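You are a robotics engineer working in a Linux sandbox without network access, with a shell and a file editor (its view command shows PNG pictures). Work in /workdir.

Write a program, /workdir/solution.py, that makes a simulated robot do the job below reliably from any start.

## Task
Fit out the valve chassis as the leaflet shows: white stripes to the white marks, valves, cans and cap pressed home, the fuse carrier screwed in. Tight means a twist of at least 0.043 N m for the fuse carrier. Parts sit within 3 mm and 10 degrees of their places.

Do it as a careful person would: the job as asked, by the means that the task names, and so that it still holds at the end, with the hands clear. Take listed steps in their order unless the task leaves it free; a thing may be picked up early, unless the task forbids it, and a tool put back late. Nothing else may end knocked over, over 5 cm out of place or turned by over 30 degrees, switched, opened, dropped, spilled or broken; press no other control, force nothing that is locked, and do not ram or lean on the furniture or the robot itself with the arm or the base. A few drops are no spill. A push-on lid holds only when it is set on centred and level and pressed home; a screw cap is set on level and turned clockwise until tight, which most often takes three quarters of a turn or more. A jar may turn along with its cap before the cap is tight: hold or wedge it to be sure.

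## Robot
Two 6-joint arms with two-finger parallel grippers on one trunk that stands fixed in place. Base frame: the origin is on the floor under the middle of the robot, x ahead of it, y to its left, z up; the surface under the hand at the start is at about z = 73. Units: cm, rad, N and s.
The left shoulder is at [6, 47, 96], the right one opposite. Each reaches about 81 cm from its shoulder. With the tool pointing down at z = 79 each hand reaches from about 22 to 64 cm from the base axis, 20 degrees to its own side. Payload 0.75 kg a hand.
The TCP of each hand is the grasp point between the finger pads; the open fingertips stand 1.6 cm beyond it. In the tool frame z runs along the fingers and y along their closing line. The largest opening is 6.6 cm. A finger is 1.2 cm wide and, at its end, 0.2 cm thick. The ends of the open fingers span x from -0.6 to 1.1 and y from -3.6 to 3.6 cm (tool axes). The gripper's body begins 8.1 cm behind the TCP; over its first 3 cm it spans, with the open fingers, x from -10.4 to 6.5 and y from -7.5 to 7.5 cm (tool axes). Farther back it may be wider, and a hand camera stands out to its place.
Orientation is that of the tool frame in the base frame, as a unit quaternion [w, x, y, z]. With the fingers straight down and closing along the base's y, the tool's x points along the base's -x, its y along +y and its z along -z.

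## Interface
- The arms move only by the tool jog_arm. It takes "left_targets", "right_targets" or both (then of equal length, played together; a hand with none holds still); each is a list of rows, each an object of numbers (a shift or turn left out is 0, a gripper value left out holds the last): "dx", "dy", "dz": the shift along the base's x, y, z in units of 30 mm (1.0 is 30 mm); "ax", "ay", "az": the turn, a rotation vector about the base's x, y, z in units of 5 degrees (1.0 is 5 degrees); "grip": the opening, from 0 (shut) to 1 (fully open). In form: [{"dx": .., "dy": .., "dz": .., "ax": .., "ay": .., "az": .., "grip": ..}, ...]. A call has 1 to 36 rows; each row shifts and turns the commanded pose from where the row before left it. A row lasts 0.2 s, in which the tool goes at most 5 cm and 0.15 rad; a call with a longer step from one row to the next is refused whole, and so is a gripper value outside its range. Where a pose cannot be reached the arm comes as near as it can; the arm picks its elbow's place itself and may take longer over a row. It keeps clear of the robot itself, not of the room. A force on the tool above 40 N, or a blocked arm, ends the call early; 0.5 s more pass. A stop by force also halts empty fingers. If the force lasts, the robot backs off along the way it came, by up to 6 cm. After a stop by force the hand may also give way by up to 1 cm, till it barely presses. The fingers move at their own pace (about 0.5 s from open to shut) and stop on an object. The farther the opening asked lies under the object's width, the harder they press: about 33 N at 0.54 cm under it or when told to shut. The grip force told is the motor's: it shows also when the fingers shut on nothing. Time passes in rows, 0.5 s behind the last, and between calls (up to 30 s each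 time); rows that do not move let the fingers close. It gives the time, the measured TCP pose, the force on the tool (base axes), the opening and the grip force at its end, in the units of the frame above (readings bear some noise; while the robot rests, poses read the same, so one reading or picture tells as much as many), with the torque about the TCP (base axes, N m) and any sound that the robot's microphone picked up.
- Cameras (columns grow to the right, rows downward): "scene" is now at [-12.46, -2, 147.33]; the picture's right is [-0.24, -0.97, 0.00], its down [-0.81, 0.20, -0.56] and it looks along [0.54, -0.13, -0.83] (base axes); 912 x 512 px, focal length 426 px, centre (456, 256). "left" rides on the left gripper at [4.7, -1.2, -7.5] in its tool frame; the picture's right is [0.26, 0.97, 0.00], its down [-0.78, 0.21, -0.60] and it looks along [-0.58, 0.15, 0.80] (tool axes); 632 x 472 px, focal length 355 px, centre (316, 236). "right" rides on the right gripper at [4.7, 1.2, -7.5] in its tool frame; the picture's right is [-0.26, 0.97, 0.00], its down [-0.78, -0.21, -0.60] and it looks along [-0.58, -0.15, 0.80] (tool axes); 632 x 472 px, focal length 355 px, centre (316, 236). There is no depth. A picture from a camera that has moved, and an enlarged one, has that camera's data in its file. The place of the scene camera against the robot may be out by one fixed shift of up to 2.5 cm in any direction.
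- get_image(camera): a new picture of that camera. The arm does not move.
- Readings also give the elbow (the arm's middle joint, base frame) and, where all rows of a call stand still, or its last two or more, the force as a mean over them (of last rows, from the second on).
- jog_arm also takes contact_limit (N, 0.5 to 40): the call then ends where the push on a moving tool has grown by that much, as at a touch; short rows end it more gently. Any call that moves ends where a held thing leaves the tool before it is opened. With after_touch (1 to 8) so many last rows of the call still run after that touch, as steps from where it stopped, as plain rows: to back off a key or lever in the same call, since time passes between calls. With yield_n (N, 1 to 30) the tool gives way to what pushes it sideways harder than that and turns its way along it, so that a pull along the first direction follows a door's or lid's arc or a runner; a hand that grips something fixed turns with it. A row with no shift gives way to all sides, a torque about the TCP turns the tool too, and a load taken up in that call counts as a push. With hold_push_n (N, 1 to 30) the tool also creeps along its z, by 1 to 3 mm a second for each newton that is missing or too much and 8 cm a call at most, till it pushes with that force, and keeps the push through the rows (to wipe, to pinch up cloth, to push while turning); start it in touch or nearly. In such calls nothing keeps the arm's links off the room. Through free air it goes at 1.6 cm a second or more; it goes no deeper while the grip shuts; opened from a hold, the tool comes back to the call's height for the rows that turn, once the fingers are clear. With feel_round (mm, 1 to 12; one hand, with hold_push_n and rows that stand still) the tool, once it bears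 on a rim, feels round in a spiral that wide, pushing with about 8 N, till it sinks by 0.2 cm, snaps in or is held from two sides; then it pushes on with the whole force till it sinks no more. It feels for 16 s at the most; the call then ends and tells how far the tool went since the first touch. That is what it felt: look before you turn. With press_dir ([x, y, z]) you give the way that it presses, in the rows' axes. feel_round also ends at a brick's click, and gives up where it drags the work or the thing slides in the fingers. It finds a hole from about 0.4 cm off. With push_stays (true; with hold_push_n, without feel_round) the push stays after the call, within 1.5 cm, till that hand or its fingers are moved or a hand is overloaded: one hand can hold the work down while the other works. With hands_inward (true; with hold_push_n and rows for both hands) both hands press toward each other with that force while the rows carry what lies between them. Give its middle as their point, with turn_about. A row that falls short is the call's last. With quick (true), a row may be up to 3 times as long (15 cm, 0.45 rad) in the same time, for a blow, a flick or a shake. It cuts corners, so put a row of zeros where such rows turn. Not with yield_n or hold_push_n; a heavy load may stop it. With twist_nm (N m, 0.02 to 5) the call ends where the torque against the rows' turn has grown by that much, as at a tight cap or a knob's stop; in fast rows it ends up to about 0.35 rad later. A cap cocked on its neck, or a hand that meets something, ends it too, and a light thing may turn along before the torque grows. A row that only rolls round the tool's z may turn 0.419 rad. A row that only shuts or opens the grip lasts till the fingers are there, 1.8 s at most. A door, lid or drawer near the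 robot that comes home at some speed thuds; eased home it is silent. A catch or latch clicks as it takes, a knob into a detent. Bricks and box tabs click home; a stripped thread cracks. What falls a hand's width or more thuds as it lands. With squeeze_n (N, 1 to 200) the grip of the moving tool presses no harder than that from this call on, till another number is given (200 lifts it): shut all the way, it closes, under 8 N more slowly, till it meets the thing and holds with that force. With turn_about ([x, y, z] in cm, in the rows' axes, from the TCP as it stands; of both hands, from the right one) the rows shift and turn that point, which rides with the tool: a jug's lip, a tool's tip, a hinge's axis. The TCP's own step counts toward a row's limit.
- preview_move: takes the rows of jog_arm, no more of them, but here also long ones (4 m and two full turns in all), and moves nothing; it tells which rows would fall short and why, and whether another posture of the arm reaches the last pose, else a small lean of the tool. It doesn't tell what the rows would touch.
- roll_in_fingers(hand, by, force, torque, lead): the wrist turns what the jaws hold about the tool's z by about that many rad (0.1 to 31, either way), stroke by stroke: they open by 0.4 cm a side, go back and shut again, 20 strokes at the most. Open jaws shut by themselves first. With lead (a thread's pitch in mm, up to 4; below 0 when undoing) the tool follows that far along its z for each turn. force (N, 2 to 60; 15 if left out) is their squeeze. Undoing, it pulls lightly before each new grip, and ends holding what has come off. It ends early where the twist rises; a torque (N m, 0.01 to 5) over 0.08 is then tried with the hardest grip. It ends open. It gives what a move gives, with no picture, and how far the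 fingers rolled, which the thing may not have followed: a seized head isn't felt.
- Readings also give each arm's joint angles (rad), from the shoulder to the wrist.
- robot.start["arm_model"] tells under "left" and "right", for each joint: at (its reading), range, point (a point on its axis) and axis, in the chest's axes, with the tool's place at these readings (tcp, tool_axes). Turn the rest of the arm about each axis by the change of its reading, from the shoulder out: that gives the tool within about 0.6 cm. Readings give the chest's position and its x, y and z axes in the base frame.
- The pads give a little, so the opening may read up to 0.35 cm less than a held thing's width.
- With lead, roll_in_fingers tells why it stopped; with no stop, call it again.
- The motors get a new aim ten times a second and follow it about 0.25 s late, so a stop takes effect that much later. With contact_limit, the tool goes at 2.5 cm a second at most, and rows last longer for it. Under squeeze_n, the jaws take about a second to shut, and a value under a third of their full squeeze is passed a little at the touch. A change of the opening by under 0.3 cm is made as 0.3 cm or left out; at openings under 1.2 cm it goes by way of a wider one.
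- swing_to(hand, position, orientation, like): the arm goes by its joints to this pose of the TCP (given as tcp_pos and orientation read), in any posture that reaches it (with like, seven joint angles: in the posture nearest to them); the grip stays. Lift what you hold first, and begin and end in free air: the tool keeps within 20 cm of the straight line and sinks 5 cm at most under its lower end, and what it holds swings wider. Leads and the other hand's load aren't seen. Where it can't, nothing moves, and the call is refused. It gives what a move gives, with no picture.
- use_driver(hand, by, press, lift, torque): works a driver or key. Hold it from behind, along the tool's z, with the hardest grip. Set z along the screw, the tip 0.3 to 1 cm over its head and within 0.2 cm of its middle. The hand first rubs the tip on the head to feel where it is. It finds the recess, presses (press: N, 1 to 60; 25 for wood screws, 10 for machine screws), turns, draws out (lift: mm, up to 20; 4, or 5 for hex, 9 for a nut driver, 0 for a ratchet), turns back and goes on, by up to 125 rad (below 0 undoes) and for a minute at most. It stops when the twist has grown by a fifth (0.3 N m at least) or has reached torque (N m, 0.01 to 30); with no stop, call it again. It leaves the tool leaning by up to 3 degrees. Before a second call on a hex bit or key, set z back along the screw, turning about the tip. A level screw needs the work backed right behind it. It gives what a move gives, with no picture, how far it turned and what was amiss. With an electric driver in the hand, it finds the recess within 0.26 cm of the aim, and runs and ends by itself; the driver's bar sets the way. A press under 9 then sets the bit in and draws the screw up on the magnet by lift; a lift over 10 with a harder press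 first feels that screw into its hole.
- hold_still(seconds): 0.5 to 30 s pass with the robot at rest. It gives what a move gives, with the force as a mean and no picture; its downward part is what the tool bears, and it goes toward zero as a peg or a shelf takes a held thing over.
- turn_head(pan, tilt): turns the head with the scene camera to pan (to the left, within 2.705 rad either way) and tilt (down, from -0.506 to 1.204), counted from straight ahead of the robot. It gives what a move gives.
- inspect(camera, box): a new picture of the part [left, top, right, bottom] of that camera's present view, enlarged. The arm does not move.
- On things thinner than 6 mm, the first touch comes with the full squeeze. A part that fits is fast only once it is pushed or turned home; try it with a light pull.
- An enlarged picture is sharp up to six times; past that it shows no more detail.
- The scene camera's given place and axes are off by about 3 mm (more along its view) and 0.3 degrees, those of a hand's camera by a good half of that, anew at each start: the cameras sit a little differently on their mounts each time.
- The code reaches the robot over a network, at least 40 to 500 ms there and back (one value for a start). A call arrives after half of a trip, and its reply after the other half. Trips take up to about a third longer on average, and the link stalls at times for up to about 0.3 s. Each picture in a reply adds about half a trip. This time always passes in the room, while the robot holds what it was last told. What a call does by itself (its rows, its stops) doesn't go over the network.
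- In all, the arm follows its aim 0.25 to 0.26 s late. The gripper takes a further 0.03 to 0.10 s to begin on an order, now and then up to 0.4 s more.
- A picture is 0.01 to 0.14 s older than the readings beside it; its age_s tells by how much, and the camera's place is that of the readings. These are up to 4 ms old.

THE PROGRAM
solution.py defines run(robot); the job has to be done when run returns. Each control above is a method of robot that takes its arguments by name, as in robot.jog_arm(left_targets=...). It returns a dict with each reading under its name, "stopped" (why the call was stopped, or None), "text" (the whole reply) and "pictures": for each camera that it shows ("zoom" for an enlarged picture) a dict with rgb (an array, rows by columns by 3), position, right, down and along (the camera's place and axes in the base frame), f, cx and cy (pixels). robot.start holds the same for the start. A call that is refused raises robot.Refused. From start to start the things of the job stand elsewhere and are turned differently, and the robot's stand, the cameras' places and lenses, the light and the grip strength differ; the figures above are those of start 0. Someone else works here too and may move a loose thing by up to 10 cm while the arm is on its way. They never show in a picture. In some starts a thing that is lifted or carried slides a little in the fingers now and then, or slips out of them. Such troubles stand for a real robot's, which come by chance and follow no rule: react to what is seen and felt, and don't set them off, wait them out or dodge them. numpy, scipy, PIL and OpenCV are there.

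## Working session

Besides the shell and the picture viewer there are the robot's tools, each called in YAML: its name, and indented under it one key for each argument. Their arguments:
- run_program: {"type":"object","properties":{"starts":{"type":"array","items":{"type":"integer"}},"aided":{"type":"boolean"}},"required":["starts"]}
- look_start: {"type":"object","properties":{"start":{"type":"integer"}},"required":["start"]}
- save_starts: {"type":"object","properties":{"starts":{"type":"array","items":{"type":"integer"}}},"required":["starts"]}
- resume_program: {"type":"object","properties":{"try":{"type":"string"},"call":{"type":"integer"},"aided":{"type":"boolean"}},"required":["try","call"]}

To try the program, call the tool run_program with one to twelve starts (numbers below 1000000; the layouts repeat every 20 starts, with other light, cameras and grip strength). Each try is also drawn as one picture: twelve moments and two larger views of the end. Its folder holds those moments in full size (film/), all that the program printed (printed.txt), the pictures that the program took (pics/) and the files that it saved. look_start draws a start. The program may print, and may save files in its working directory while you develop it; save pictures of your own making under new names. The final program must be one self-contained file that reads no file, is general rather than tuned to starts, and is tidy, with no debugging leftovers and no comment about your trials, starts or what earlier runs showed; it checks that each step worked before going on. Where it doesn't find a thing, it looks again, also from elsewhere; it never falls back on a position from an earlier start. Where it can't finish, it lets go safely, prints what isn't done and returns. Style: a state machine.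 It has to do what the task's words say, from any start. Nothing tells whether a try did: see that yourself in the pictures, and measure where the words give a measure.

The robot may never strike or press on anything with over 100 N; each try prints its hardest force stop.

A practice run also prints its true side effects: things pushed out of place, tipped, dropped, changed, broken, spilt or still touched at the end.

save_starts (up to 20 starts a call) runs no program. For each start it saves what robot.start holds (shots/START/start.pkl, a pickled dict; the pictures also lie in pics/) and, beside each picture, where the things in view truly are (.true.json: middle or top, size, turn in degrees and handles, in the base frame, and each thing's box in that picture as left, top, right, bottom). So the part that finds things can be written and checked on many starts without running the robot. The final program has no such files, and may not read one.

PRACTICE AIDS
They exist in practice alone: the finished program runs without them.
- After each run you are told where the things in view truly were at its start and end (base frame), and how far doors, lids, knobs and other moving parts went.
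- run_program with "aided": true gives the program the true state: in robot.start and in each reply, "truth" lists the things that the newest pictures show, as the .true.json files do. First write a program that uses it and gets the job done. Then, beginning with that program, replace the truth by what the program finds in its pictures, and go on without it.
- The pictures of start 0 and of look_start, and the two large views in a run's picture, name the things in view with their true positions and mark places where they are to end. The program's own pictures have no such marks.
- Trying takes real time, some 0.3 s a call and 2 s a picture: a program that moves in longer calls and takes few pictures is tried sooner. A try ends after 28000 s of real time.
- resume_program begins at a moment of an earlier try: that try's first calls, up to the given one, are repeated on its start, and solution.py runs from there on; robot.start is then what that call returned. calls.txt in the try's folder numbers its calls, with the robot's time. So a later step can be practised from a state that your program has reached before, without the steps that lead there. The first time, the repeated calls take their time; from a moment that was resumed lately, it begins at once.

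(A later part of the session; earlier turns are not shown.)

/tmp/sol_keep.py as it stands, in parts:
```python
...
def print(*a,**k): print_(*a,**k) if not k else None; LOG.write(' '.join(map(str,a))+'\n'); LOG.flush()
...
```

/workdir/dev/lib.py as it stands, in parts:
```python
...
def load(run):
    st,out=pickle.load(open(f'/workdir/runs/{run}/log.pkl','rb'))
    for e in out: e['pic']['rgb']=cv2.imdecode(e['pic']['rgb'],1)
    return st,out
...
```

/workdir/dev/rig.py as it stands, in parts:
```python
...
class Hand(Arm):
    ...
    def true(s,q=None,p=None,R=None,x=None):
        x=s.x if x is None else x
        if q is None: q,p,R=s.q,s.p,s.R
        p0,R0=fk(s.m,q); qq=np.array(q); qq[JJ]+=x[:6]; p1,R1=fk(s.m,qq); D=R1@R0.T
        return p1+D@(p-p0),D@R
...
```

```bash
cd /workdir && cat src/70_world.py src/80_job.py dev/tail.py
```

```text
# ---------------------------------------------------------------- where everything is

WORK_MIDDLE = np.array([50.0, 0.0, TABLE + 6])
WORK_HALF = np.array([22.0, 44.0, 6.0])
LEAFLET_LEAN = 0.49


class World:
    """All things, kept up to date from the cameras."""

    def __init__(self, robot):
        self.head = Head(robot)
        self.chassis = Thing("chassis", chassis_solids(), carrier=True)
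        self.leaflet = Thing("leaflet", [block("white", (0, 0.3), (-21, 21), (0, 30))], carrier=True)
        self.stands = {side: Thing(side + " stand", stand_solids(places), carrier=True) for side, places in STANDS.items()}
        self.parts = [Thing(name, KINDS[name].solids, upright(at), support=self.stands[side])
                      for side, places in STANDS.items() for name, *at in places]
        self.parts.append(Thing("white cap", KINDS["white cap"].solids))
        self.things = []  # those that have been found
        self.anchored = False  # the scene camera has been made to agree with the calibrated arms

    def group(self, carrier):
        return [carrier] + [part for part in self.parts if part.support is carrier]

    def find(self, view, group, starts, spans, grain):
        """Searches for a group about each of the starts, and fits it at the best. Returns the share of edges met."""
        things = self.things + [thing for thing in group if thing not in self.things]
        results = []
        for start in starts:
            carry(group, start @ invert(group[0].pose))
            pivot = upright(start[:3, 3], yaw_of(start))
            results.append((search(view, group, things, pivot, spans, grain), group[0].pose))
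        carry(group, max(results, key=lambda result: result[0])[1] @ invert(group[0].pose))
        turning = spans[5] > 0
        search(view, group, things, upright(group[0].place), [1.5, 1.5, 0, 0, 0, 0.15 * turning], 3.0)
        sigmas = [1, 1, 0.01, 0.001, 0.001, 0.1 if turning else 0.001]
        return fit([view], group, things, upright(group[0].place), sigmas)[0]

    def note_found(self, things):
        self.things += [thing for thing in things if thing not in self.things]

    def find_chassis(self, view, measured):
        """Finds the chassis. Until the scene camera is anchored, the camera is set right by it."""
        chassis, group = self.chassis, self.group(self.chassis)
        believed = chassis.pose
        starts = [upright([*WORK_MIDDLE[:2], TABLE + PLATE], yaw) for yaw in (-0.5, 0, 0.5)]
        share = self.find(view, group, starts, [14, 14, 0, 0, 0, 0.25], 5.0)
        things = self.things if chassis in self.things else group
        if not self.anchored:
            share = fit([view], group, things, chassis.pose, [2, 2, 2, 0.005, 0.005, 0.05], (6, 6, 4, 3, 2, 2))[0]
        if share < 0.45:
            carry(group, believed @ invert(chassis.pose))
            raise Trouble("the chassis was not found")
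        if not self.anchored:
            level = believed if measured else upright([*chassis.place[:2], TABLE + PLATE], yaw_of(chassis.pose))
            change = level @ invert(chassis.pose)
            carry(group, change)
            self.head.correction, view.frame = change @ self.head.correction, change @ view.frame
            self.anchored = measured
        self.note_found(group)

    def find_leaflet(self):
        """The leaflet matters only as an obstacle behind the chassis."""
        behind = self.chassis.pose @ pose(rot([0, LEAFLET_LEAN, 0]), [20, 0, -PLATE])
        if self.find(self.head.view(self.head.whole), [self.leaflet], [behind], [14, 14, 0, 0, 0, 0.25], 3.0) < 0.5:
            self.leaflet.pose = shifted(behind, -self.chassis.pose[:3, 0] * 8)
        self.note_found([self.leaflet])

    def find_stand(self, view, side):
        stand, sign = self.stands[side], 1 if side == "left" else -1
        starts = [upright([WORK_MIDDLE[0], sign * 27, TABLE], yaw) for yaw in (-0.8, 0, 0.8)]
        believed = stand.pose
        if self.find(view, self.group(stand), starts, [20, 15, 0, 0, 0, 0.4], 6.0) < 0.55:
            carry(self.group(stand), believed @ invert(stand.pose))
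            raise Trouble("the %s was not found" % stand.name)
        self.note_found(self.group(stand))

    def find_loose(self, view, part):
        """Searches the table for a part that stands on nothing else."""
        starts = [upright([WORK_MIDDLE[0], y, TABLE]) for y in (-30, 0, 30)]
        if self.find(view, [part], starts, [22, 15, 0, 0, 0, 0], 3.0) < 0.4:
            raise Trouble("the %s was not found" % part.name)
        self.note_found([part])

    def survey(self, pan, measured, held):
        """Finds everything with the scene camera. With measured, the hand cameras have placed the chassis."""
        self.head.turn(pan)
        view = self.head.zoom(WORK_MIDDLE, WORK_HALF)
        self.find_chassis(view, measured)
        self.find_leaflet()
        for side in self.stands:
            self.find_stand(view, side)
        for part in self.parts:
            if part.support is None and part is not held:
                self.find_loose(view, part)

    def look_closely(self, view, part):
        """Measures a waiting part, and its stand, in a hand camera's view."""
        group = self.group(part.support) if part.support else [part]
        pivot, turning = upright(part.place), part.support is not None
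        search(view, group, self.things, pivot, [1.2, 1.2, 0, 0, 0, 0.05 * turning], 4.0)
        share = fit([view], group, self.things, pivot, [0.5, 0.5, 0.1, 0.003, 0.003, 0.03 if turning else 0.001])[0]
        own = fit([view], [part], self.things, upright(part.place), [0.1, 0.1, 0.02, 0.004, 0.004, 0.001], (4, 3, 2))[0]
        if share < 0.4 or own < 0.35:
            raise Trouble("the %s is not where it was" % part.name)
        for other in group[turning:]:
            if other.kind.keyed and (other is part or not other.spin_known):
                read_stripe(view, other, self.things)

    def look_at_chassis(self, view, seat, held=None):
        """Measures the chassis about a seat in a hand camera's view."""
        chassis, group, pivot = self.chassis, self.group(self.chassis), upright(seat[:3, 3])
        believed = chassis.pose
        for spans in (None, [1.5, 1.5, 0.5, 0, 0, 0.08]):
            if spans:
                search(view, group, self.things, pivot, spans, 5.0, held)
            if fit([view], group, self.things, pivot, [0.3, 0.3, 0.15, 1e-4, 1e-4, 0.015], held=held)[0] > 0.6:
                return
            carry(group, believed @ invert(chassis.pose))
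        raise Trouble("the chassis is not where it was")

    def look_at_held(self, view, part, tool):
        """Measures how a part sits in the fingers."""
        believed = part.pose
        pivot = part.pose @ upright(apply(invert(part.pose), tool[:3, 3]), heading_of(tool) - yaw_of(part.pose))
        share = fit([view], [part], self.things, pivot, [0.15, 0.15, 0.15, 0.012, 0.02, 0.001], (8, 6, 4, 3, 2, 2), part)[0]
        steady, part.pose = part.pose, believed
        search(view, [part], self.things, pivot, [0.8, 0.3, 1.5, 0, 0.25, 0], 5.0, part)
        slid = fit([view], [part], self.things, pivot, [0.3, 0.15, 0.3, 0.012, 0.06, 0.001], (8, 6, 4, 3, 2, 2), part)[0]
        if slid < share + 0.08:
            part.pose = steady
        if max(share, slid) < 0.3:
            part.pose = believed
            raise Trouble("the %s does not show in the fingers" % part.name)
        if part.kind.keyed:
            read_stripe(view, part, self.things, part)


# ---------------------------------------------------------------- the job

# Calibration views of the chassis for the right arm: aim beside its middle, heading and tilt in degrees, distance.
VIEWS = [(0, -3, 25, 10, 29), (0, 0, 70, 15, 24), (-2, -5, 85, 10, 21), (0, 6, 50, 32, 24), (2, 2, 35, 35, 20),
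         (0, -4, -15, 15, 24), (2, -5, 35, -5, 20)]
TOUCH = 3.5  # newtons that show a touch
FIRMEST = 36.0  # newtons of the hardest press
TIGHT = 0.075  # N m to which the fuse carrier is screwed
STROKE = 2.4  # of the wrist, when it screws
NUDGES = [(0, 0), (0.15, 0), (-0.15, 0), (0, 0.15), (0, -0.15), (0.3, 0), (-0.3, 0)]  # of the aim, try by try


class Job:
    """A state machine: each state is a method that returns the next one."""

    def __init__(self, robot):
        self.world = World(robot)
        self.arms = {side: Arm(robot, side) for side in ("right", "left")}
        self.eyes = {side: Eye(arm) for side, arm in self.arms.items()}
        self.parked = set()
        self.steps = list(STEPS)  # those not yet done
        self.setbacks = 0  # in the present step
        self.calibrated = False
        self.arm = self.part = self.grasp = None
        self.in_hand = None  # the held part's pose in the tool frame
        self.aim = None  # the tool's pose when the held part is home
        self.misses = 0

    def run(self):
        state = self.survey
        while state:
            try:
                state = state()
            except Trouble as trouble:
                print("Setback: %s." % trouble)
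                self.setbacks += 1
                state = self.recover if self.setbacks < 4 else None

    # ------------------------------------------------------------ helpers

    @property
    def seat(self):
        return self.world.chassis.pose @ upright([*self.steps[0][1], self.part.kind.seat])

    @property
    def held(self):
        return None if self.in_hand is None else self.part

    def travel(self, goal, opening=None, margin=1.5):
        things = [thing for thing in self.world.things if self.in_hand is None or thing is not self.part]
        load = None if self.in_hand is None else apply(self.in_hand, skin(self.part))
        self.parked.discard(self.arm.side)
        self.arm.follow(route(self.arm, goal, things, load, margin), opening)

    def park(self, arm):
        if arm.side in self.parked:
            return
        goal = tool_pose([34, 42 * arm.sign, 98], 0, 0.17)
        if arm is self.arm:
            self.travel(goal, margin=2.5)
        arm.swing(goal)
        self.parked.add(arm.side)

    def work_with(self, side):
        for other in self.arms.values():
            if other.side != side:
                self.park(other)
        self.arm = self.arms[side]

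    def look(self):
        view = self.eyes[self.arm.side].look()
        if self.in_hand is not None:
            self.part.pose = self.arm.tool @ self.in_hand
        return view

    def lower(self, goal, floor):
        """Goes down towards goal till the tool touches or is only floor above it. Returns its height above goal."""
        arm = self.arm
        for _ in range(50):
            height = arm.tool[2, 3] - goal[2, 3]
            if height < floor or arm.force[2] > TOUCH or arm.snapped:
                break
            in_between = 2.4 < height < self.part.kind.entry - 1
            arm.move(raised(goal, height - (0.7 if in_between else 0.25)), pace=0.5, rest=False)
        return height

    def bear_down(self, limit, give):
        """Pushes harder and harder, till it snaps, the force is at limit, or the tool has sunk by give."""
        arm, start = self.arm, self.arm.tool[2, 3]
        for _ in range(16):
            if arm.snapped or arm.force[2] > limit - 1.5 or start - arm.tool[2, 3] > give:
                break
            if not arm.push(min(arm.force[2] + 4.5, limit)):
                break

    def ease(self):
        """Takes the load off the tool."""
        for _ in range(3):
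            if norm(self.arm.force) > 5:
                self.arm.push(max(1.5, self.arm.force[2] - 18))

    # ------------------------------------------------------------ states

    def survey(self):
        for arm in self.arms.values():
            self.park(arm)
        if self.held:
            self.part.pose = self.arm.tool @ self.in_hand
        self.world.survey((0.0, 0.0, 0.25, -0.25)[self.setbacks % 4], self.calibrated, self.held)
        return self.choose if self.calibrated else self.calibrate

    def calibrate(self):
        """Looks at the chassis from several sides to learn how each arm's readings err."""
        world = self.world
        for eye in self.eyes.values():
            eye.sightings.clear()
        for side, eye in self.eyes.items():
            self.work_with(side)
            mirror = -eye.arm.sign
            for x, y, heading, tilt, distance in VIEWS:
                target = apply(world.chassis.pose, [x, y * mirror, 0])
                heading, tilt = math.radians(heading * mirror), math.radians(tilt)
                self.travel(viewpoint(eye.arm, target, heading, tilt, distance, TABLE + 16), OPENING, margin=2.5)
                doubt = (0.25, 0.12, 0.06)[min(len(eye.sightings), 2)]
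                if sight_chassis(eye, eye.look(), world.chassis, world.things, doubt):
                    if calibrate(list(self.eyes.values()), world.chassis) > 3:
                        raise Trouble("the views of the chassis do not agree")
            if len(eye.sightings) < 5:
                raise Trouble("the %s hand's camera did not make out the chassis" % side)
        self.calibrated = True
        return self.survey

    def choose(self):
        """Takes up the next step, with the nearest part of its sort."""
        if not self.steps:
            return self.review
        name, world = self.steps[0][0], self.world
        if self.part is None:
            waiting = [part for part in world.parts if part.name == name and part.support is not world.chassis]
            self.part = min(waiting, key=lambda part: part.place[0])
        self.work_with(self.part.kind.side)
        self.misses = 0
        if self.part.support is world.chassis:
            return None
        return self.bring if self.held else self.approach

    def approach(self):
        """Looks at the part from close by, till its stripe is known and the hand is lined up to take it."""
        part, arm, world = self.part, self.arm, self.world
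        front = yaw_of(part.pose)
        for swing in (0.0, 0.9, -0.9, 1.5, -1.5, 0.0):
            settled = part.spin_known or not part.kind.keyed
            self.grasp = plan_grasp(arm, part, self.seat, world.things, None if settled else front + swing)
            self.travel(within_reach(arm, backed_off(self.grasp.pick, STANDOFF)), part.kind.width + PICK_GAP)
            before = part.pose
            world.look_closely(self.look(), part)
            change = difference(part.pose, before)
            if settled and norm(change[:3]) < 0.8 and abs(change[5]) < 0.2:
                self.grasp.pick = upright(part.place, change[5] * part.kind.keyed) @ pose(point=-before[:3, 3]) @ self.grasp.pick
                return self.take
        raise Trouble("the stripe of the %s was not found" % part.name)

    def take(self):
        part, arm, pick = self.part, self.arm, self.grasp.pick
        arm.move(within_reach(arm, backed_off(pick, 4.0), 0.4), pace=1.2)
        arm.move(backed_off(pick, 1.2), pace=0.8)
        arm.settle(pick, 0.1)
        arm.grip(0.0, squeeze_n=200)
        arm.send([arm.command])
        if abs(arm.opening - part.kind.width) > 0.35:
            raise Trouble("the jaws missed the %s" % part.name)
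        self.in_hand, part.support = invert(arm.tool) @ part.pose, None
        arm.move(within_reach(arm, raised(arm.tool, 2.3), 0.2), pace=0.5)
        return self.bring

    def bring(self):
        seat = self.seat
        if not self.part.kind.keyed:
            seat = upright(seat[:3, 3], yaw_of(self.grasp.place @ self.in_hand))
        self.aim = seat @ invert(self.in_hand)
        self.travel(within_reach(self.arm, raised(self.aim, self.part.kind.entry + 1.6), 0.3))
        return self.align

    def align(self):
        """Measures the held part above its seat and works out where the tool has to go."""
        part, arm = self.part, self.arm
        for _ in range(4):
            view = self.look()
            self.world.look_at_held(view, part, arm.tool)
            self.in_hand = invert(arm.tool) @ part.pose
            self.world.look_at_chassis(view, self.seat, part)
            seat = self.seat if part.kind.keyed else upright(self.seat[:3, 3], yaw_of(self.aim @ self.in_hand))
            before, self.aim = self.aim, seat @ invert(self.in_hand)
            change = difference(self.aim, before)
            if norm(change[:3]) < 0.6 and norm(change[3:]) < 0.1:
                return self.insert
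            arm.move(within_reach(arm, raised(self.aim, part.kind.entry + 1.6), 0.3), pace=1.0)
        raise Trouble("the %s does not sit still in the fingers" % part.name)

    def insert(self):
        """Lowers the part till it is all but home; where it lands on a rim, it is lifted and aimed anew."""
        arm, kind = self.arm, self.part.kind
        aim = shifted(self.aim, rot(UP * heading_of(self.aim)) @ [*NUDGES[self.misses], 0])
        arm.snapped = False
        arm.move(raised(aim, kind.entry + 0.9), pace=0.6)
        arm.settle(raised(aim, kind.entry + 0.35))
        screwed = self.part.name == "fuse carrier"
        for _ in range(4):
            height = self.lower(aim, 0.15 if screwed else -0.6)
            if height < 0.55 or screwed:
                break
            self.bear_down(10.0, 0.15)
        if arm.tool[2, 3] - aim[2, 3] < 0.55:
            return self.screw if screwed else self.push_home
        self.misses += 1
        if self.misses == len(NUDGES):
            raise Trouble("the %s does not go in" % self.part.name)
        arm.move(raised(aim, kind.entry + 1.6), pace=0.6)
        return self.align

    def push_home(self):
        arm = self.arm
        self.bear_down(self.part.kind.hold, 0.4)
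        self.ease()
        self.let_go()
        return self.withdraw if arm.snapped else self.press_top

    def let_go(self):
        part = self.part
        self.arm.grip(part.kind.width + RELEASE_GAP)
        part.pose, part.support, self.in_hand = self.seat, self.world.chassis, None

    def press_top(self):
        """Presses on the part's top with the fingertips, where the grip could not pass on enough force."""
        arm, part, kind = self.arm, self.part, self.part.kind
        tips = tool_pose(part.place + UP * (part.height - kind.press_below), heading_of(self.aim), tilt_of(self.aim))
        tips = shifted(tips, -tips[:3, :3] @ [0.8, 0, 1.55])
        arm.move(raised(arm.tool, tips[2, 3] + 1.6 - arm.tool[2, 3]), pace=1.0)
        for _ in range(2):
            arm.move(raised(tips, 1.4), opening=kind.press_opening)
            arm.settle(raised(tips, 0.6), 0.1)
            self.lower(tips, -0.6)
            self.bear_down(FIRMEST, 0.6)
            self.ease()
            if arm.snapped:
                return self.withdraw
        raise Trouble("the %s did not snap home" % part.name)

    def screw(self):
        """Turns the fuse carrier stroke by stroke with the wrist alone. A light grip slips before the thread suffers."""
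        arm = self.arm
        self.let_go()
        middle = within_reach(arm, tool_pose(self.seat[:3, 3] + UP * self.part.kind.grips[0], heading_of(self.aim), 0), 0.15)
        start = middle @ upright([0, 0, 0], -STROKE / 2)
        arm.move(start)
        for _ in range(12):
            error = difference(start, arm.tool)
            if norm(error[:2]) > 0.15 or abs(error[2]) > 0.3:
                arm.settle(start, 0.1)
            wrist = arm.command[5]
            arm.grip(0.0, squeeze_n=10)
            if abs(arm.opening - self.part.kind.width) > 0.35:
                raise Trouble("the jaws missed the fuse carrier")
            tight = not arm.roll(STROKE, twist_nm=TIGHT) and not arm.roll(0.9, twist_nm=TIGHT)
            arm.grip(self.part.kind.width + RELEASE_GAP, squeeze_n=200)
            if tight:
                return self.withdraw
            arm.roll(wrist - arm.command[5])
        raise Trouble("the fuse carrier did not come tight")

    def withdraw(self):
        arm, part = self.arm, self.part
        rise = max(1.5, part.place[2] + part.height + 2.6 - arm.tool[2, 3])
        arm.move(within_reach(arm, raised(arm.tool, rise), 0.2), pace=1.2)
        if part.name == "fuse carrier":
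            arm.swing(within_reach(arm, tool_pose(arm.tool[:3, 3] + UP * 3, heading_of(self.aim), 0.3)))
        self.steps.pop(0)
        self.part, self.setbacks = None, 0
        return self.choose

    def recover(self):
        """Gets the hand clear, keeping hold of a part that is still in it, before everything is looked for anew."""
        arm, part = self.arm, self.part
        if arm is None or arm.side in self.parked:
            return self.survey
        arm.send([arm.command] * 3)
        if self.held and abs(arm.opening - part.kind.width) > 0.35:
            self.in_hand = None
        if part and not self.held and arm.opening < part.kind.width + 0.5:
            arm.grip(part.kind.width + RELEASE_GAP)
        arm.move(within_reach(arm, raised(arm.tool, np.clip(TABLE + 22 - arm.tool[2, 3], 1, 14))), pace=1.2)
        return self.survey

    def review(self):
        for arm in self.arms.values():
            self.park(arm)
        return None


def run(robot):
    Job(robot).run()


# ======== dev tail
import pickle, time, traceback
LOG=open('log.txt','a'); REC=[]
def say(*a): print(*a,file=LOG,flush=True)
print_=print
def print(*a,**k): print_(*a,**k) if not k else None; LOG.write(' '.join(map(str,a))+'\n'); LOG.flush()
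say=lambda *a:(LOG.write(' '.join(map(str,a))+'\n'),LOG.flush())
def F(x,k='%.2f'): return '['+' '.join(k%v for v in np.ravel(x))+']'
NAMES={'white cap':'white top cap','can':'screening can','capacitor':'plug-in capacitor'}
TRUTH=[]; LAST={}
def watch(s,r,k):
    if 'truth' in r and k in('get_image','inspect'):
        TRUTH.append((s.n,s.t,r['truth']))
        for t in r['truth']:
            if t['name'] in('valve stand','small valve stand','valve chassis','white top cap','leaflet','scrap tray'):
                o=LAST.get(t['name']); LAST[t['name']]=t
                if o and norm(np.subtract(o['centre'],t['centre']))>.55 and t['centre'][2]<(80 if t['name']!='leaflet' else 99): say('    MOVED',t['name'],o['centre'],o['yaw'],'->',t['centre'],t['yaw'])
class Spy:
    def __init__(s,r): s._r=r; s.start=r.start; s.Refused=r.Refused; s.n=0; s.truth=None; s.t=0
    def __getattr__(s,k):
        def f(**kw):
            r=getattr(s._r,k)(**kw); s.n+=1; s.truth=r.get('truth',s.truth); s.t=r.get('time_s',s.t)
            watch(s,r,k)
            h=[l for l in r['text'].splitlines() if l.startswith('heard')]
            if r.get('stopped') or h: say('    !',s.n,k,r.get('stopped') or '',*h)
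            return r
        return f
def truth_of(part):
    if not SPY.truth: return ''
    ch=[t for t in SPY.truth if t['name']=='valve chassis']; cc=np.array(ch[0]['centre'])-[0,0,.28] if ch else np.array([52.3,-3,76.42])
    c=apply(part.pose,UP*part.height/2); T=[t for t in SPY.truth if t['name']==NAMES.get(part.name,part.name)]
    if not T: return ''
    t=min(T,key=lambda t:norm(t['centre']-c)); g=JOB.world.chassis.place-cc
    return 'est-true %s yaw %.0f tilt %.1f/%s'%(F(c-g-t['centre']),math.degrees(wrap(yaw_of(part.pose)-math.radians(t['yaw']+90)))*part.kind.keyed,math.degrees(lean_of(part.pose)),t['tilt'])
def hook(cls,name,after=None,before=None):
    f=getattr(cls,name) if cls else globals()[name]
    def g(*a,**k):
        c=before(*a,**k) if before else None
        try: r=f(*a,**k)
        except Trouble: 
            if after and name.startswith('look'): after('TROUBLE',c,*a,**k)
            raise
        if after: after(r,c,*a,**k)
        return r
    g.__name__=name
    setattr(cls,name,g) if cls else globals().__setitem__(name,g)
def st(name):
    def b(j):
        a=j.arm; say('%s %s #%d t=%.0f'%(name,j.part.name if j.part else '',SPY.n,SPY.t),*((F(a.tool[:3,3]),'F',F(a.force,'%.0f'),'op',a.opening) if a else ()))
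    hook(Job,name,before=b)
for n in 'survey calibrate approach take align insert push_home press_top screw withdraw recover review stand_up'.split():
    if hasattr(Job,n): st(n)
SH=[]
hook(None,'fit',lambda r,c,*a,**k:SH.append(round(r[0],2)))
def snap(w): return [(t.name,t.pose,t.support and t.support.name,t.spin_known) for t in w.things]
def rec(tag):
    def b(w,view,part,*a): SH.clear(); return part.pose,snap(w)
    def a(r,c,w,view,part,*x):
        d=difference(part.pose,c[0]); say('  ',tag,r or '',SH,'moved',F(d[:3]),F(np.degrees(d[3:]),'%.1f'),truth_of(part))
        REC.append(dict(pic=dict(f=view.focal,cx=view.centre[0]+.5,cy=view.centre[1]+.5,rgb=cv2.imencode('.png',view.rgb.astype(np.uint8))[1]),tag=tag,n=SPY.n,frame=view.frame,fingers=view.fingers,before=c[1],after=snap(w),part=w.things.index(part),args=x,truth=SPY.truth))
    return a,b
hook(World,'look_closely',*rec('close')); hook(World,'look_at_held',*rec('held'))
def ch_a(r,c,w,view,seat,*a):
    d=difference(w.chassis.pose@invert(c)@seat,seat); say('   chassis',r or '',SH,F(d[:3]),'%.1f'%math.degrees(d[5]),truth_of(JOB.part))
hook(World,'look_at_chassis',ch_a,lambda w,*a:(SH.clear(),w.chassis.pose)[1])
hook(None,'calibrate',lambda r,c,*a:CAL.append(r)); CAL=[]
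hook(Arm,'roll',lambda r,c,a,x,**k:say('   roll %.1f'%x,F(a.tool[:3,3]),F(a.force,'%.0f'),'%.2f'%a.torques[5]))
hook(World,'find',lambda r,c,w,v,g,*a:say('   find',g[0].name,'%.2f'%r,F(g[0].place),'%.0f'%math.degrees(yaw_of(g[0].pose))))
def deg(t): return 'h%.0f t%.0f'%(math.degrees(heading_of(t)),math.degrees(math.acos(-t[2,2])))
hook(None,'plan_grasp',lambda r,c,arm,part,*a:say('   plan %.2f grip %.1f'%(r.cost,r.pick[2,3]-part.place[2]),deg(r.pick),deg(r.place)))
hook(Arm,'settle',lambda r,c,a,g,*x:say('   settle',SPY.n-c,F(difference(a.tool,g)[:3]),F(a.force,'%.0f')),lambda *a:SPY.n)
hook(Job,'lower',lambda r,c,j,g,*x:say('   lower',SPY.n-c,F(difference(j.arm.tool,g)[:3]),F(j.arm.force,'%.0f')),lambda *a:SPY.n)
hook(Job,'bear_down',lambda r,c,j,*x:say('   bear',SPY.n-c[0],F(j.arm.tool[:3,3]-c[1]),F(j.arm.force,'%.0f'),j.arm.snapped),lambda j,*a:(SPY.n,j.arm.tool[:3,3]))
hook(Job,'let_go',lambda r,c,j:say('   let_go',F(j.arm.tool[:3,3]-c[1]),'F was',F(c[0],'%.0f'),truth_of(j.part)),lambda j:(j.arm.force,j.arm.tool[:3,3]))
def run(robot):
    global SPY,JOB
    SPY=Spy(robot); JOB=Job(SPY)
    try: JOB.run()
    finally:
        for s,e in JOB.eyes.items(): say(s,len(e.sightings),F(np.degrees(e.arm.offset)),F(e.error[:3]),F(e.arm.lag*1e3,'%.0f'))
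        say('cal',F(CAL,'%.1f')); pickle.dump(TRUTH,open('truth.pkl','wb'))
        say('END',len(JOB.steps),'left; chassis',F(JOB.world.chassis.place),'calls',SPY.n,'t',SPY.t,'cpu %.0f'%time.process_time())
        pickle.dump(REC,open('rec.pkl','wb'))
```

View /workdir/start0/pics/000_scene.png

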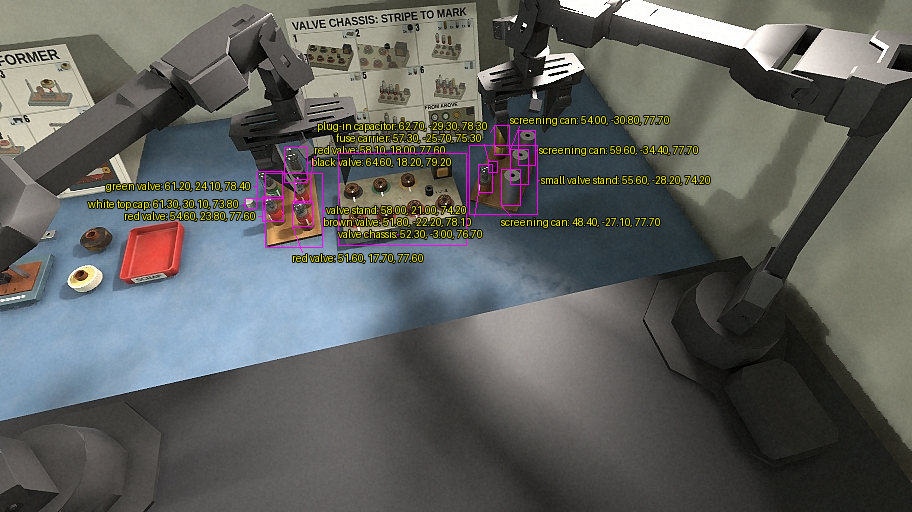

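```bash
cd /workdir && cat dev/lib.py dev/rec.py dev/mont.py dev/mock.py; ls runs; ls runs/019_start24 runs/019_start24/pics | head -60; ls shots/3 shots/3/pics; cat runs/019_start24/log.txt
```

```text
# dev: loads the src parts into one namespace
import glob, os, pickle, sys, json, time
for f in sorted(glob.glob('/workdir/src/[0-9]*.py')): exec(compile(open(f).read(),f,'exec'))
sys.path.insert(0,'/workdir/dev')
from mont import mont
np.set_printoptions(precision=2,suppress=True,linewidth=170)
D=math.radians
def F(x,k='%.2f'): return '['+' '.join(k%v for v in np.ravel(x))+']'
def load(run):
    st,out=pickle.load(open(f'/workdir/runs/{run}/log.pkl','rb'))
    for e in out: e['pic']['rgb']=cv2.imdecode(e['pic']['rgb'],1)
    return st,out
def overlay(view,group,things,held=None,up=1,crop=False):
    im=cv2.resize(view.rgb[...,::-1].astype(np.uint8),None,fx=up,fy=up,interpolation=cv2.INTER_CUBIC)
    e=view.outline(group,things,held); uv=view.project(apply(group[0].pose,e.points))
    if len(uv):
        gap,ok=nearest_edges(view,uv,e,2)
        for u,g,o in zip(uv,gap,ok): cv2.circle(im,tuple((((u+.5)*up-.5)*8).astype(int).tolist()),7,(0,255,0) if o and abs(g)<1 else (255,0,255),-1,cv2.LINE_AA,3)
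    for f in view.fingers:
        h=view.hull(f)
        if h is not None: cv2.polylines(im,[(view.pixels(h)*up).astype(np.int32)],True,(255,255,0),1)
    if crop and len(uv):
        a=np.maximum(0,(uv.min(0)-10)*up).astype(int); b=((uv.max(0)+10)*up).astype(int); im=im[a[1]:b[1],a[0]:b[0]]
    return im
# dev: rebuilds views and worlds from rec.pkl
exec(open('/workdir/dev/lib.py').read())
NAMES={'white cap':'white top cap','can':'screening can','capacitor':'plug-in capacitor'}
def solids_of(name):
    if name=='chassis': return chassis_solids()
    if name=='leaflet': return [block("white", (0, 0.3), (-21, 21), (0, 30))]
    if name.endswith('stand'): return stand_solids(STANDS[name.split()[0]])
    return KINDS[name].solids
def things_of(snap):
    T=[Thing(n,solids_of(n),p.copy(),carrier=n not in KINDS,spin_known=k) for n,p,s,k in snap]
    for t,(n,p,s,k) in zip(T,snap): t.support=next((u for u in T if u.name==s),None)
    return T
def records(run):
    R=pickle.load(open(f'/workdir/runs/{run}/rec.pkl','rb'))
    P=[]
    for f in sorted(glob.glob(f'/workdir/runs/{run}/pics/*.json')):
        if f.endswith('true.json') or not ('left' in f.split('/')[-1] or 'right' in f.split('/')[-1]): continue
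        P.append(f)
    P=sorted(P,key=lambda f:int(f.split('/')[-1].split('_')[0]))
    P=P[-len(R):] if 'pic' not in R[0] else None
    for k,r in enumerate(R):
        if P:
            j=json.load(open(P[k])); j['rgb']=cv2.imread(P[k][:-4]+'png')[...,::-1]; r['file']=P[k]
        else:
            j=dict(r['pic']); j['rgb']=cv2.imdecode(j['rgb'],1)
        r['view']=View(j,r['frame'],r['fingers'])
    return R
def true_of(r,part,g):
    c=apply(part.pose,UP*part.height/2); T=[t for t in r['truth'] if t['name']==NAMES.get(part.name,part.name)]
    return min(T,key=lambda t:norm(t['centre']-(c-g))) if T else None
import sys, cv2, numpy as np
def mont(out, files, cols, scale=1.0, label=True):
    ims=[]
    for f in files:
        im=cv2.imread(f) if isinstance(f,str) else f
        if scale!=1: im=cv2.resize(im,None,fx=scale,fy=scale,interpolation=cv2.INTER_AREA if scale<1 else cv2.INTER_CUBIC)
        if label and isinstance(f,str): cv2.putText(im,f.split('/')[-1][:-4],(4,16),0,0.5,(0,255,255),1)
        ims.append(im)
    h=max(i.shape[0] for i in ims); w=max(i.shape[1] for i in ims)
    rows=(len(ims)+cols-1)//cols
    M=np.zeros((rows*h,cols*w,3),np.uint8)
    for k,i in enumerate(ims):
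        M[k//cols*h:k//cols*h+i.shape[0],k%cols*w:k%cols*w+i.shape[1]]=i
    cv2.imwrite(out,M)
if __name__=='__main__':
    mont(sys.argv[1],sys.argv[4:],int(sys.argv[2]),float(sys.argv[3]))
import sys, os, pickle, json, numpy as np, runpy
os.chdir('/tmp'); S=runpy.run_path('/workdir/solution.py'); globals().update(S)
class Mock:
    def __init__(s,n):
        s.start=pickle.load(open(f'/workdir/shots/{n}/start.pkl','rb')); s.r=dict(s.start); s.r['truth']=json.load(open(f'/workdir/shots/{n}/pics/000_scene.true.json'))['things']
        s.A={k:Arm(s,k) for k in ('left','right')}; s.T={k:a.tool for k,a in s.A.items()}; s.q={k:a.q for k,a in s.A.items()}; s.n=0
    def put(s,k,T,q=None):
        q=s.A[k].chain.inverse(T,s.q[k] if q is None else q); assert q is not None; s.q[k]=q; s.T[k]=T
        x,y,z,w=Rotation.from_matrix(T[:3,:3]).as_quat(); s.r=dict(s.r); s.r.update({k+'_tcp_pos':T[:3,3],k+'_orientation':[w,x,y,z],k+'_joint angles':np.insert(q,2,0)}); return s.r
    def jog_arm(s,**kw):
        for k in s.A:
            for r in kw.get(k+'_targets',[]): s.put(k,moved(s.T[k],np.r_[[3*r.get(a,0) for a in ('dx','dy','dz')],np.radians([5*r.get(a,0) for a in ('ax','ay','az')])]))
            if V and k+'_targets' in kw: print(k,np.round(s.T[k][:3,3],1),np.round(s.q[k],2))
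        return s.r
    def swing_to(s,hand,position,orientation,like): return s.put(hand,pose(Rotation.from_quat(np.roll(orientation,-1)).as_matrix(),position),np.delete(like,2))
    def turn_head(s,**k): return s.r
    def get_image(s,**k): return s.r
    def inspect(s,**k): return dict(s.r,pictures={'zoom':s.r['pictures']['scene']})
for i,n in enumerate(sys.argv[1:]): V=i==0; run(Mock(int(n)))
002_start0
003_start0
004_start0
004_start1
004_start22
005_start0
006_start0
007_start0
008_start0
008_start1
009_start0
010_start0
010_start3
011_start0
012_start0
013_start0
014_start0
015_start0
015_start1
015_start11
015_start29
015_start36
015_start45
016_start0
016_start1
016_start11
016_start29
016_start36
016_start45
017_start1
018_start24
018_start37
018_start42
018_start46
018_start49
018_start58
019_start24
019_start25
019_start27
019_start28
019_start30
019_start32
019_start33
019_start34
019_start37
019_start42
019_start46
019_start49
020_start28
021_start28
022_start49
runs/019_start24:
calls.txt
film
film.png
log.txt
pics
printed.txt
rec.pkl
solution.py
truth.pkl

runs/019_start24/pics:
000_left.json
000_left.png
000_right.json
000_right.png
000_scene.json
000_scene.png
005_scene.json
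005_scene.png
006_zoom.json
006_zoom.png
009_right.json
009_right.png
012_right.json
012_right.png
014_right.json
014_right.png
017_right.json
017_right.png
019_right.json
019_right.png
022_right.json
022_right.png
024_right.json
024_right.png
031_left.json
031_left.png
034_left.json
034_left.png
036_left.json
036_left.png
039_left.json
039_left.png
041_left.json
041_left.png
044_left.json
044_left.png
047_left.json
047_left.png
051_zoom.json
051_zoom.png
052_zoom.json
052_zoom.png
056_scene.json
056_scene.png
057_zoom.json
057_zoom.png
060_scene.json
060_scene.png
shots/3:
pics
start.pkl

shots/3/pics:
000_left.json
000_left.png
000_left.true.json
000_right.json
000_right.png
000_right.true.json
000_scene.json
000_scene.png
000_scene.true.json
survey  #0 t=0
   find chassis 0.93 [54.03 -1.93 76.42] 0
   find leaflet 0.99 [73.66 -9.77 73.00] -4
   find left stand 0.85 [56.80 19.92 73.00] -5
   find right stand 0.93 [44.70 -27.02 73.00] -30
   find white cap 0.57 [43.17 24.56 73.00] 0
calibrate  #5 t=5
survey  #35 t=86 [51.52 4.37 88.81] F [-1 2 0] op 6.59
   find chassis 0.96 [54.39 -1.94 76.42] 0
   find leaflet 0.97 [71.75 -10.80 73.04] -4
   find left stand 0.89 [54.99 18.96 73.00] -6
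   find right stand 0.94 [42.75 -27.97 73.00] -30
   find white cap 0.00 [40.43 -31.54 73.00] 0
Setback: the white cap was not found.
recover  #38 t=93 [33.91 42.06 97.92] F [1 0 2] op 6.59
survey  #38 t=93 [33.91 42.06 97.92] F [1 0 2] op 6.59
   find chassis 0.98 [52.52 -2.91 76.42] 0
   find leaflet 0.95 [71.74 -10.66 73.00] -5
   find left stand 0.86 [54.99 18.96 73.00] -6
   find right stand 0.93 [42.75 -27.97 73.00] -30
   find white cap 0.00 [40.43 -31.50 73.00] 0
Setback: the white cap was not found.
recover  #39 t=93 [33.91 42.06 97.92] F [1 0 2] op 6.59
survey  #39 t=93 [33.91 42.06 97.92] F [1 0 2] op 6.59
   find chassis 0.98 [52.41 -2.94 76.42] 0
   find leaflet 1.00 [71.61 -10.71 73.00] -5
   find left stand 0.89 [54.85 18.89 73.00] -5
   find right stand 0.93 [42.67 -28.00 73.00] -30
   find white cap 0.00 [40.12 -31.33 73.00] 0
Setback: the white cap was not found.
recover  #42 t=106 [33.91 42.06 97.92] F [1 0 2] op 6.59
survey  #42 t=106 [33.91 42.06 97.92] F [1 0 2] op 6.59
   find chassis 0.98 [52.66 -2.88 76.42] 0
   find leaflet 0.84 [71.87 -10.58 73.00] -5
   find left stand 0.90 [55.13 19.02 73.00] -6
   find right stand 0.93 [42.86 -27.96 73.00] -30
   find white cap 0.00 [40.50 -31.22 73.00] 0
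Setback: the white cap was not found.
right 7 [1.01 0.30 -0.23 -2.38 -0.71 -3.79] [0.13 0.07 0.14] [-2 -36 -22 -5 -4 -1 2 -4 -0 5 3 7]
left 7 [1.03 0.21 -0.21 -3.22 -0.24 0.01] [0.01 0.01 -0.07] [-2 -38 -26 -5 -7 -2 2 -2 -2 3 7 2]
cal [0.4 0.4 0.4 0.4 0.4 0.4 0.4 0.5 0.5 0.5 0.5 0.5 0.6 0.5]
END 12 left; chassis [52.66 -2.88 76.42] calls 45 t 113.2 cpu 38
```

```bash
cd /workdir && python3 dev/mont.py /tmp/m.png 1 1.0 runs/019_start24/pics/051_zoom.png runs/019_start25/pics/051_zoom.png runs/019_start27/pics/051_zoom.png runs/019_start34/pics/051_zoom.png; ls runs/019_start2[57]/pics/*zoom.png runs/019_start34/pics/*zoom.png; cat runs/019_start24/pics/051_zoom.json; python3 -c "
import json
for s in range(20):
    T=json.load(open(f'/workdir/shots/{s}/pics/000_scene.true.json'))['things']
    print(s,[(t['name'][:9],t['centre'],t['yaw']) for t in T if t['name'] in('white top cap','valve stand')])
"
```

```text
runs/019_start25/pics/006_zoom.png
runs/019_start25/pics/049_zoom.png
runs/019_start25/pics/241_zoom.png
runs/019_start25/pics/244_zoom.png
runs/019_start27/pics/006_zoom.png
runs/019_start27/pics/051_zoom.png
runs/019_start27/pics/073_zoom.png
runs/019_start27/pics/077_zoom.png
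runs/019_start27/pics/080_zoom.png
runs/019_start34/pics/006_zoom.png
runs/019_start34/pics/049_zoom.png
runs/019_start34/pics/079_zoom.png
{"position": [-11.37, 0.01, 148.33], "right": [0.001, -1.0, 0.0], "down": [-0.7638, -0.0008, -0.6455], "along": [0.6455, 0.0006, -0.7638], "f": 767.8, "cx": 457.1, "cy": 256.0, "age_s": 0.106}0 [('white top', [61.3, 30.1, 73.8], 121.0), ('valve sta', [58.0, 21.0, 74.2], -88.0)]
1 [('white top', [52.2, 29.9, 73.8], 100.0), ('valve sta', [49.4, 19.1, 74.2], -90.0)]
2 [('white top', [53.2, 29.3, 73.8], 117.0), ('valve sta', [50.9, 19.1, 74.2], -95.0)]
3 [('white top', [60.6, 30.9, 73.8], 109.0), ('valve sta', [57.2, 18.2, 74.2], -86.0)]
4 [('white top', [41.1, 23.5, 73.8], 101.0)]
5 [('white top', [47.7, 32.2, 73.8], 59.0), ('valve sta', [43.2, 20.6, 74.2], -86.0)]
6 [('white top', [50.8, 32.8, 73.8], 90.0), ('valve sta', [44.3, 20.9, 74.2], -96.0)]
7 [('white top', [57.6, 33.9, 73.8], 115.0), ('valve sta', [50.6, 19.2, 74.2], -83.0)]
8 [('white top', [57.1, 33.6, 73.8], 86.0), ('valve sta', [58.7, 19.2, 74.2], -97.0)]
9 [('white top', [42.5, 32.0, 73.8], 90.0), ('valve sta', [49.4, 20.4, 74.2], -99.0)]
10 [('white top', [59.9, 31.2, 73.8], 71.0), ('valve sta', [58.2, 19.0, 74.2], -99.0)]
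11 [('white top', [50.3, 32.1, 73.8], 95.0), ('valve sta', [44.8, 21.3, 74.2], -87.0)]
12 [('white top', [41.6, 31.3, 73.8], 108.0), ('valve sta', [47.1, 18.7, 74.2], -97.0)]
13 [('white top', [63.2, 30.2, 73.8], 63.0), ('valve sta', [46.3, 19.2, 74.2], -102.0)]
14 [('white top', [43.4, 28.2, 73.8], 128.0), ('valve sta', [58.1, 20.5, 74.2], -98.0)]
15 [('white top', [38.2, 28.1, 73.8], 113.0), ('valve sta', [53.5, 19.2, 74.2], -81.0)]
16 [('white top', [38.4, 31.6, 73.8], 52.0)]
17 [('white top', [39.9, 20.9, 73.8], 95.0), ('valve sta', [57.8, 20.7, 74.2], -87.0)]
18 [('white top', [54.5, 29.9, 73.8], 122.0), ('valve sta', [48.6, 20.0, 74.2], -83.0)]
19 [('white top', [44.2, 33.3, 73.8], 117.0)][ WARN:0@0.034] global loadsave.cpp:275 findDecoder imread_('runs/019_start25/pics/051_zoom.png'): can't open/read file: check file path/integrity
[ WARN:0@0.066] global loadsave.cpp:275 findDecoder imread_('runs/019_start34/pics/051_zoom.png'): can't open/read file: check file path/integrity
Traceback (most recent call last):
  File "/workdir/dev/mont.py", line 16, in <module>
    mont(sys.argv[1],sys.argv[4:],int(sys.argv[2]),float(sys.argv[3]))
    ~~~~^^^^^^^^^^^^^^^^^^^^^^^^^^^^^^^^^^^^^^^^^^^^^^^^^^^^^^^^^^^^^^
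  File "/workdir/dev/mont.py", line 9, in mont
    h=max(i.shape[0] for i in ims); w=max(i.shape[1] for i in ims)
  File "/workdir/dev/mont.py", line 9, in <genexpr>
    h=max(i.shape[0] for i in ims); w=max(i.shape[1] for i in ims)
          ^^^^^^^
AttributeError: 'NoneType' object has no attribute 'shape'
```

```bash
cd /workdir && python3 dev/mont.py /tmp/m.png 2 1.0 runs/019_start24/pics/051_zoom.png runs/019_start25/pics/049_zoom.png runs/019_start27/pics/051_zoom.png runs/019_start34/pics/049_zoom.png
```

```text
(no output)
```

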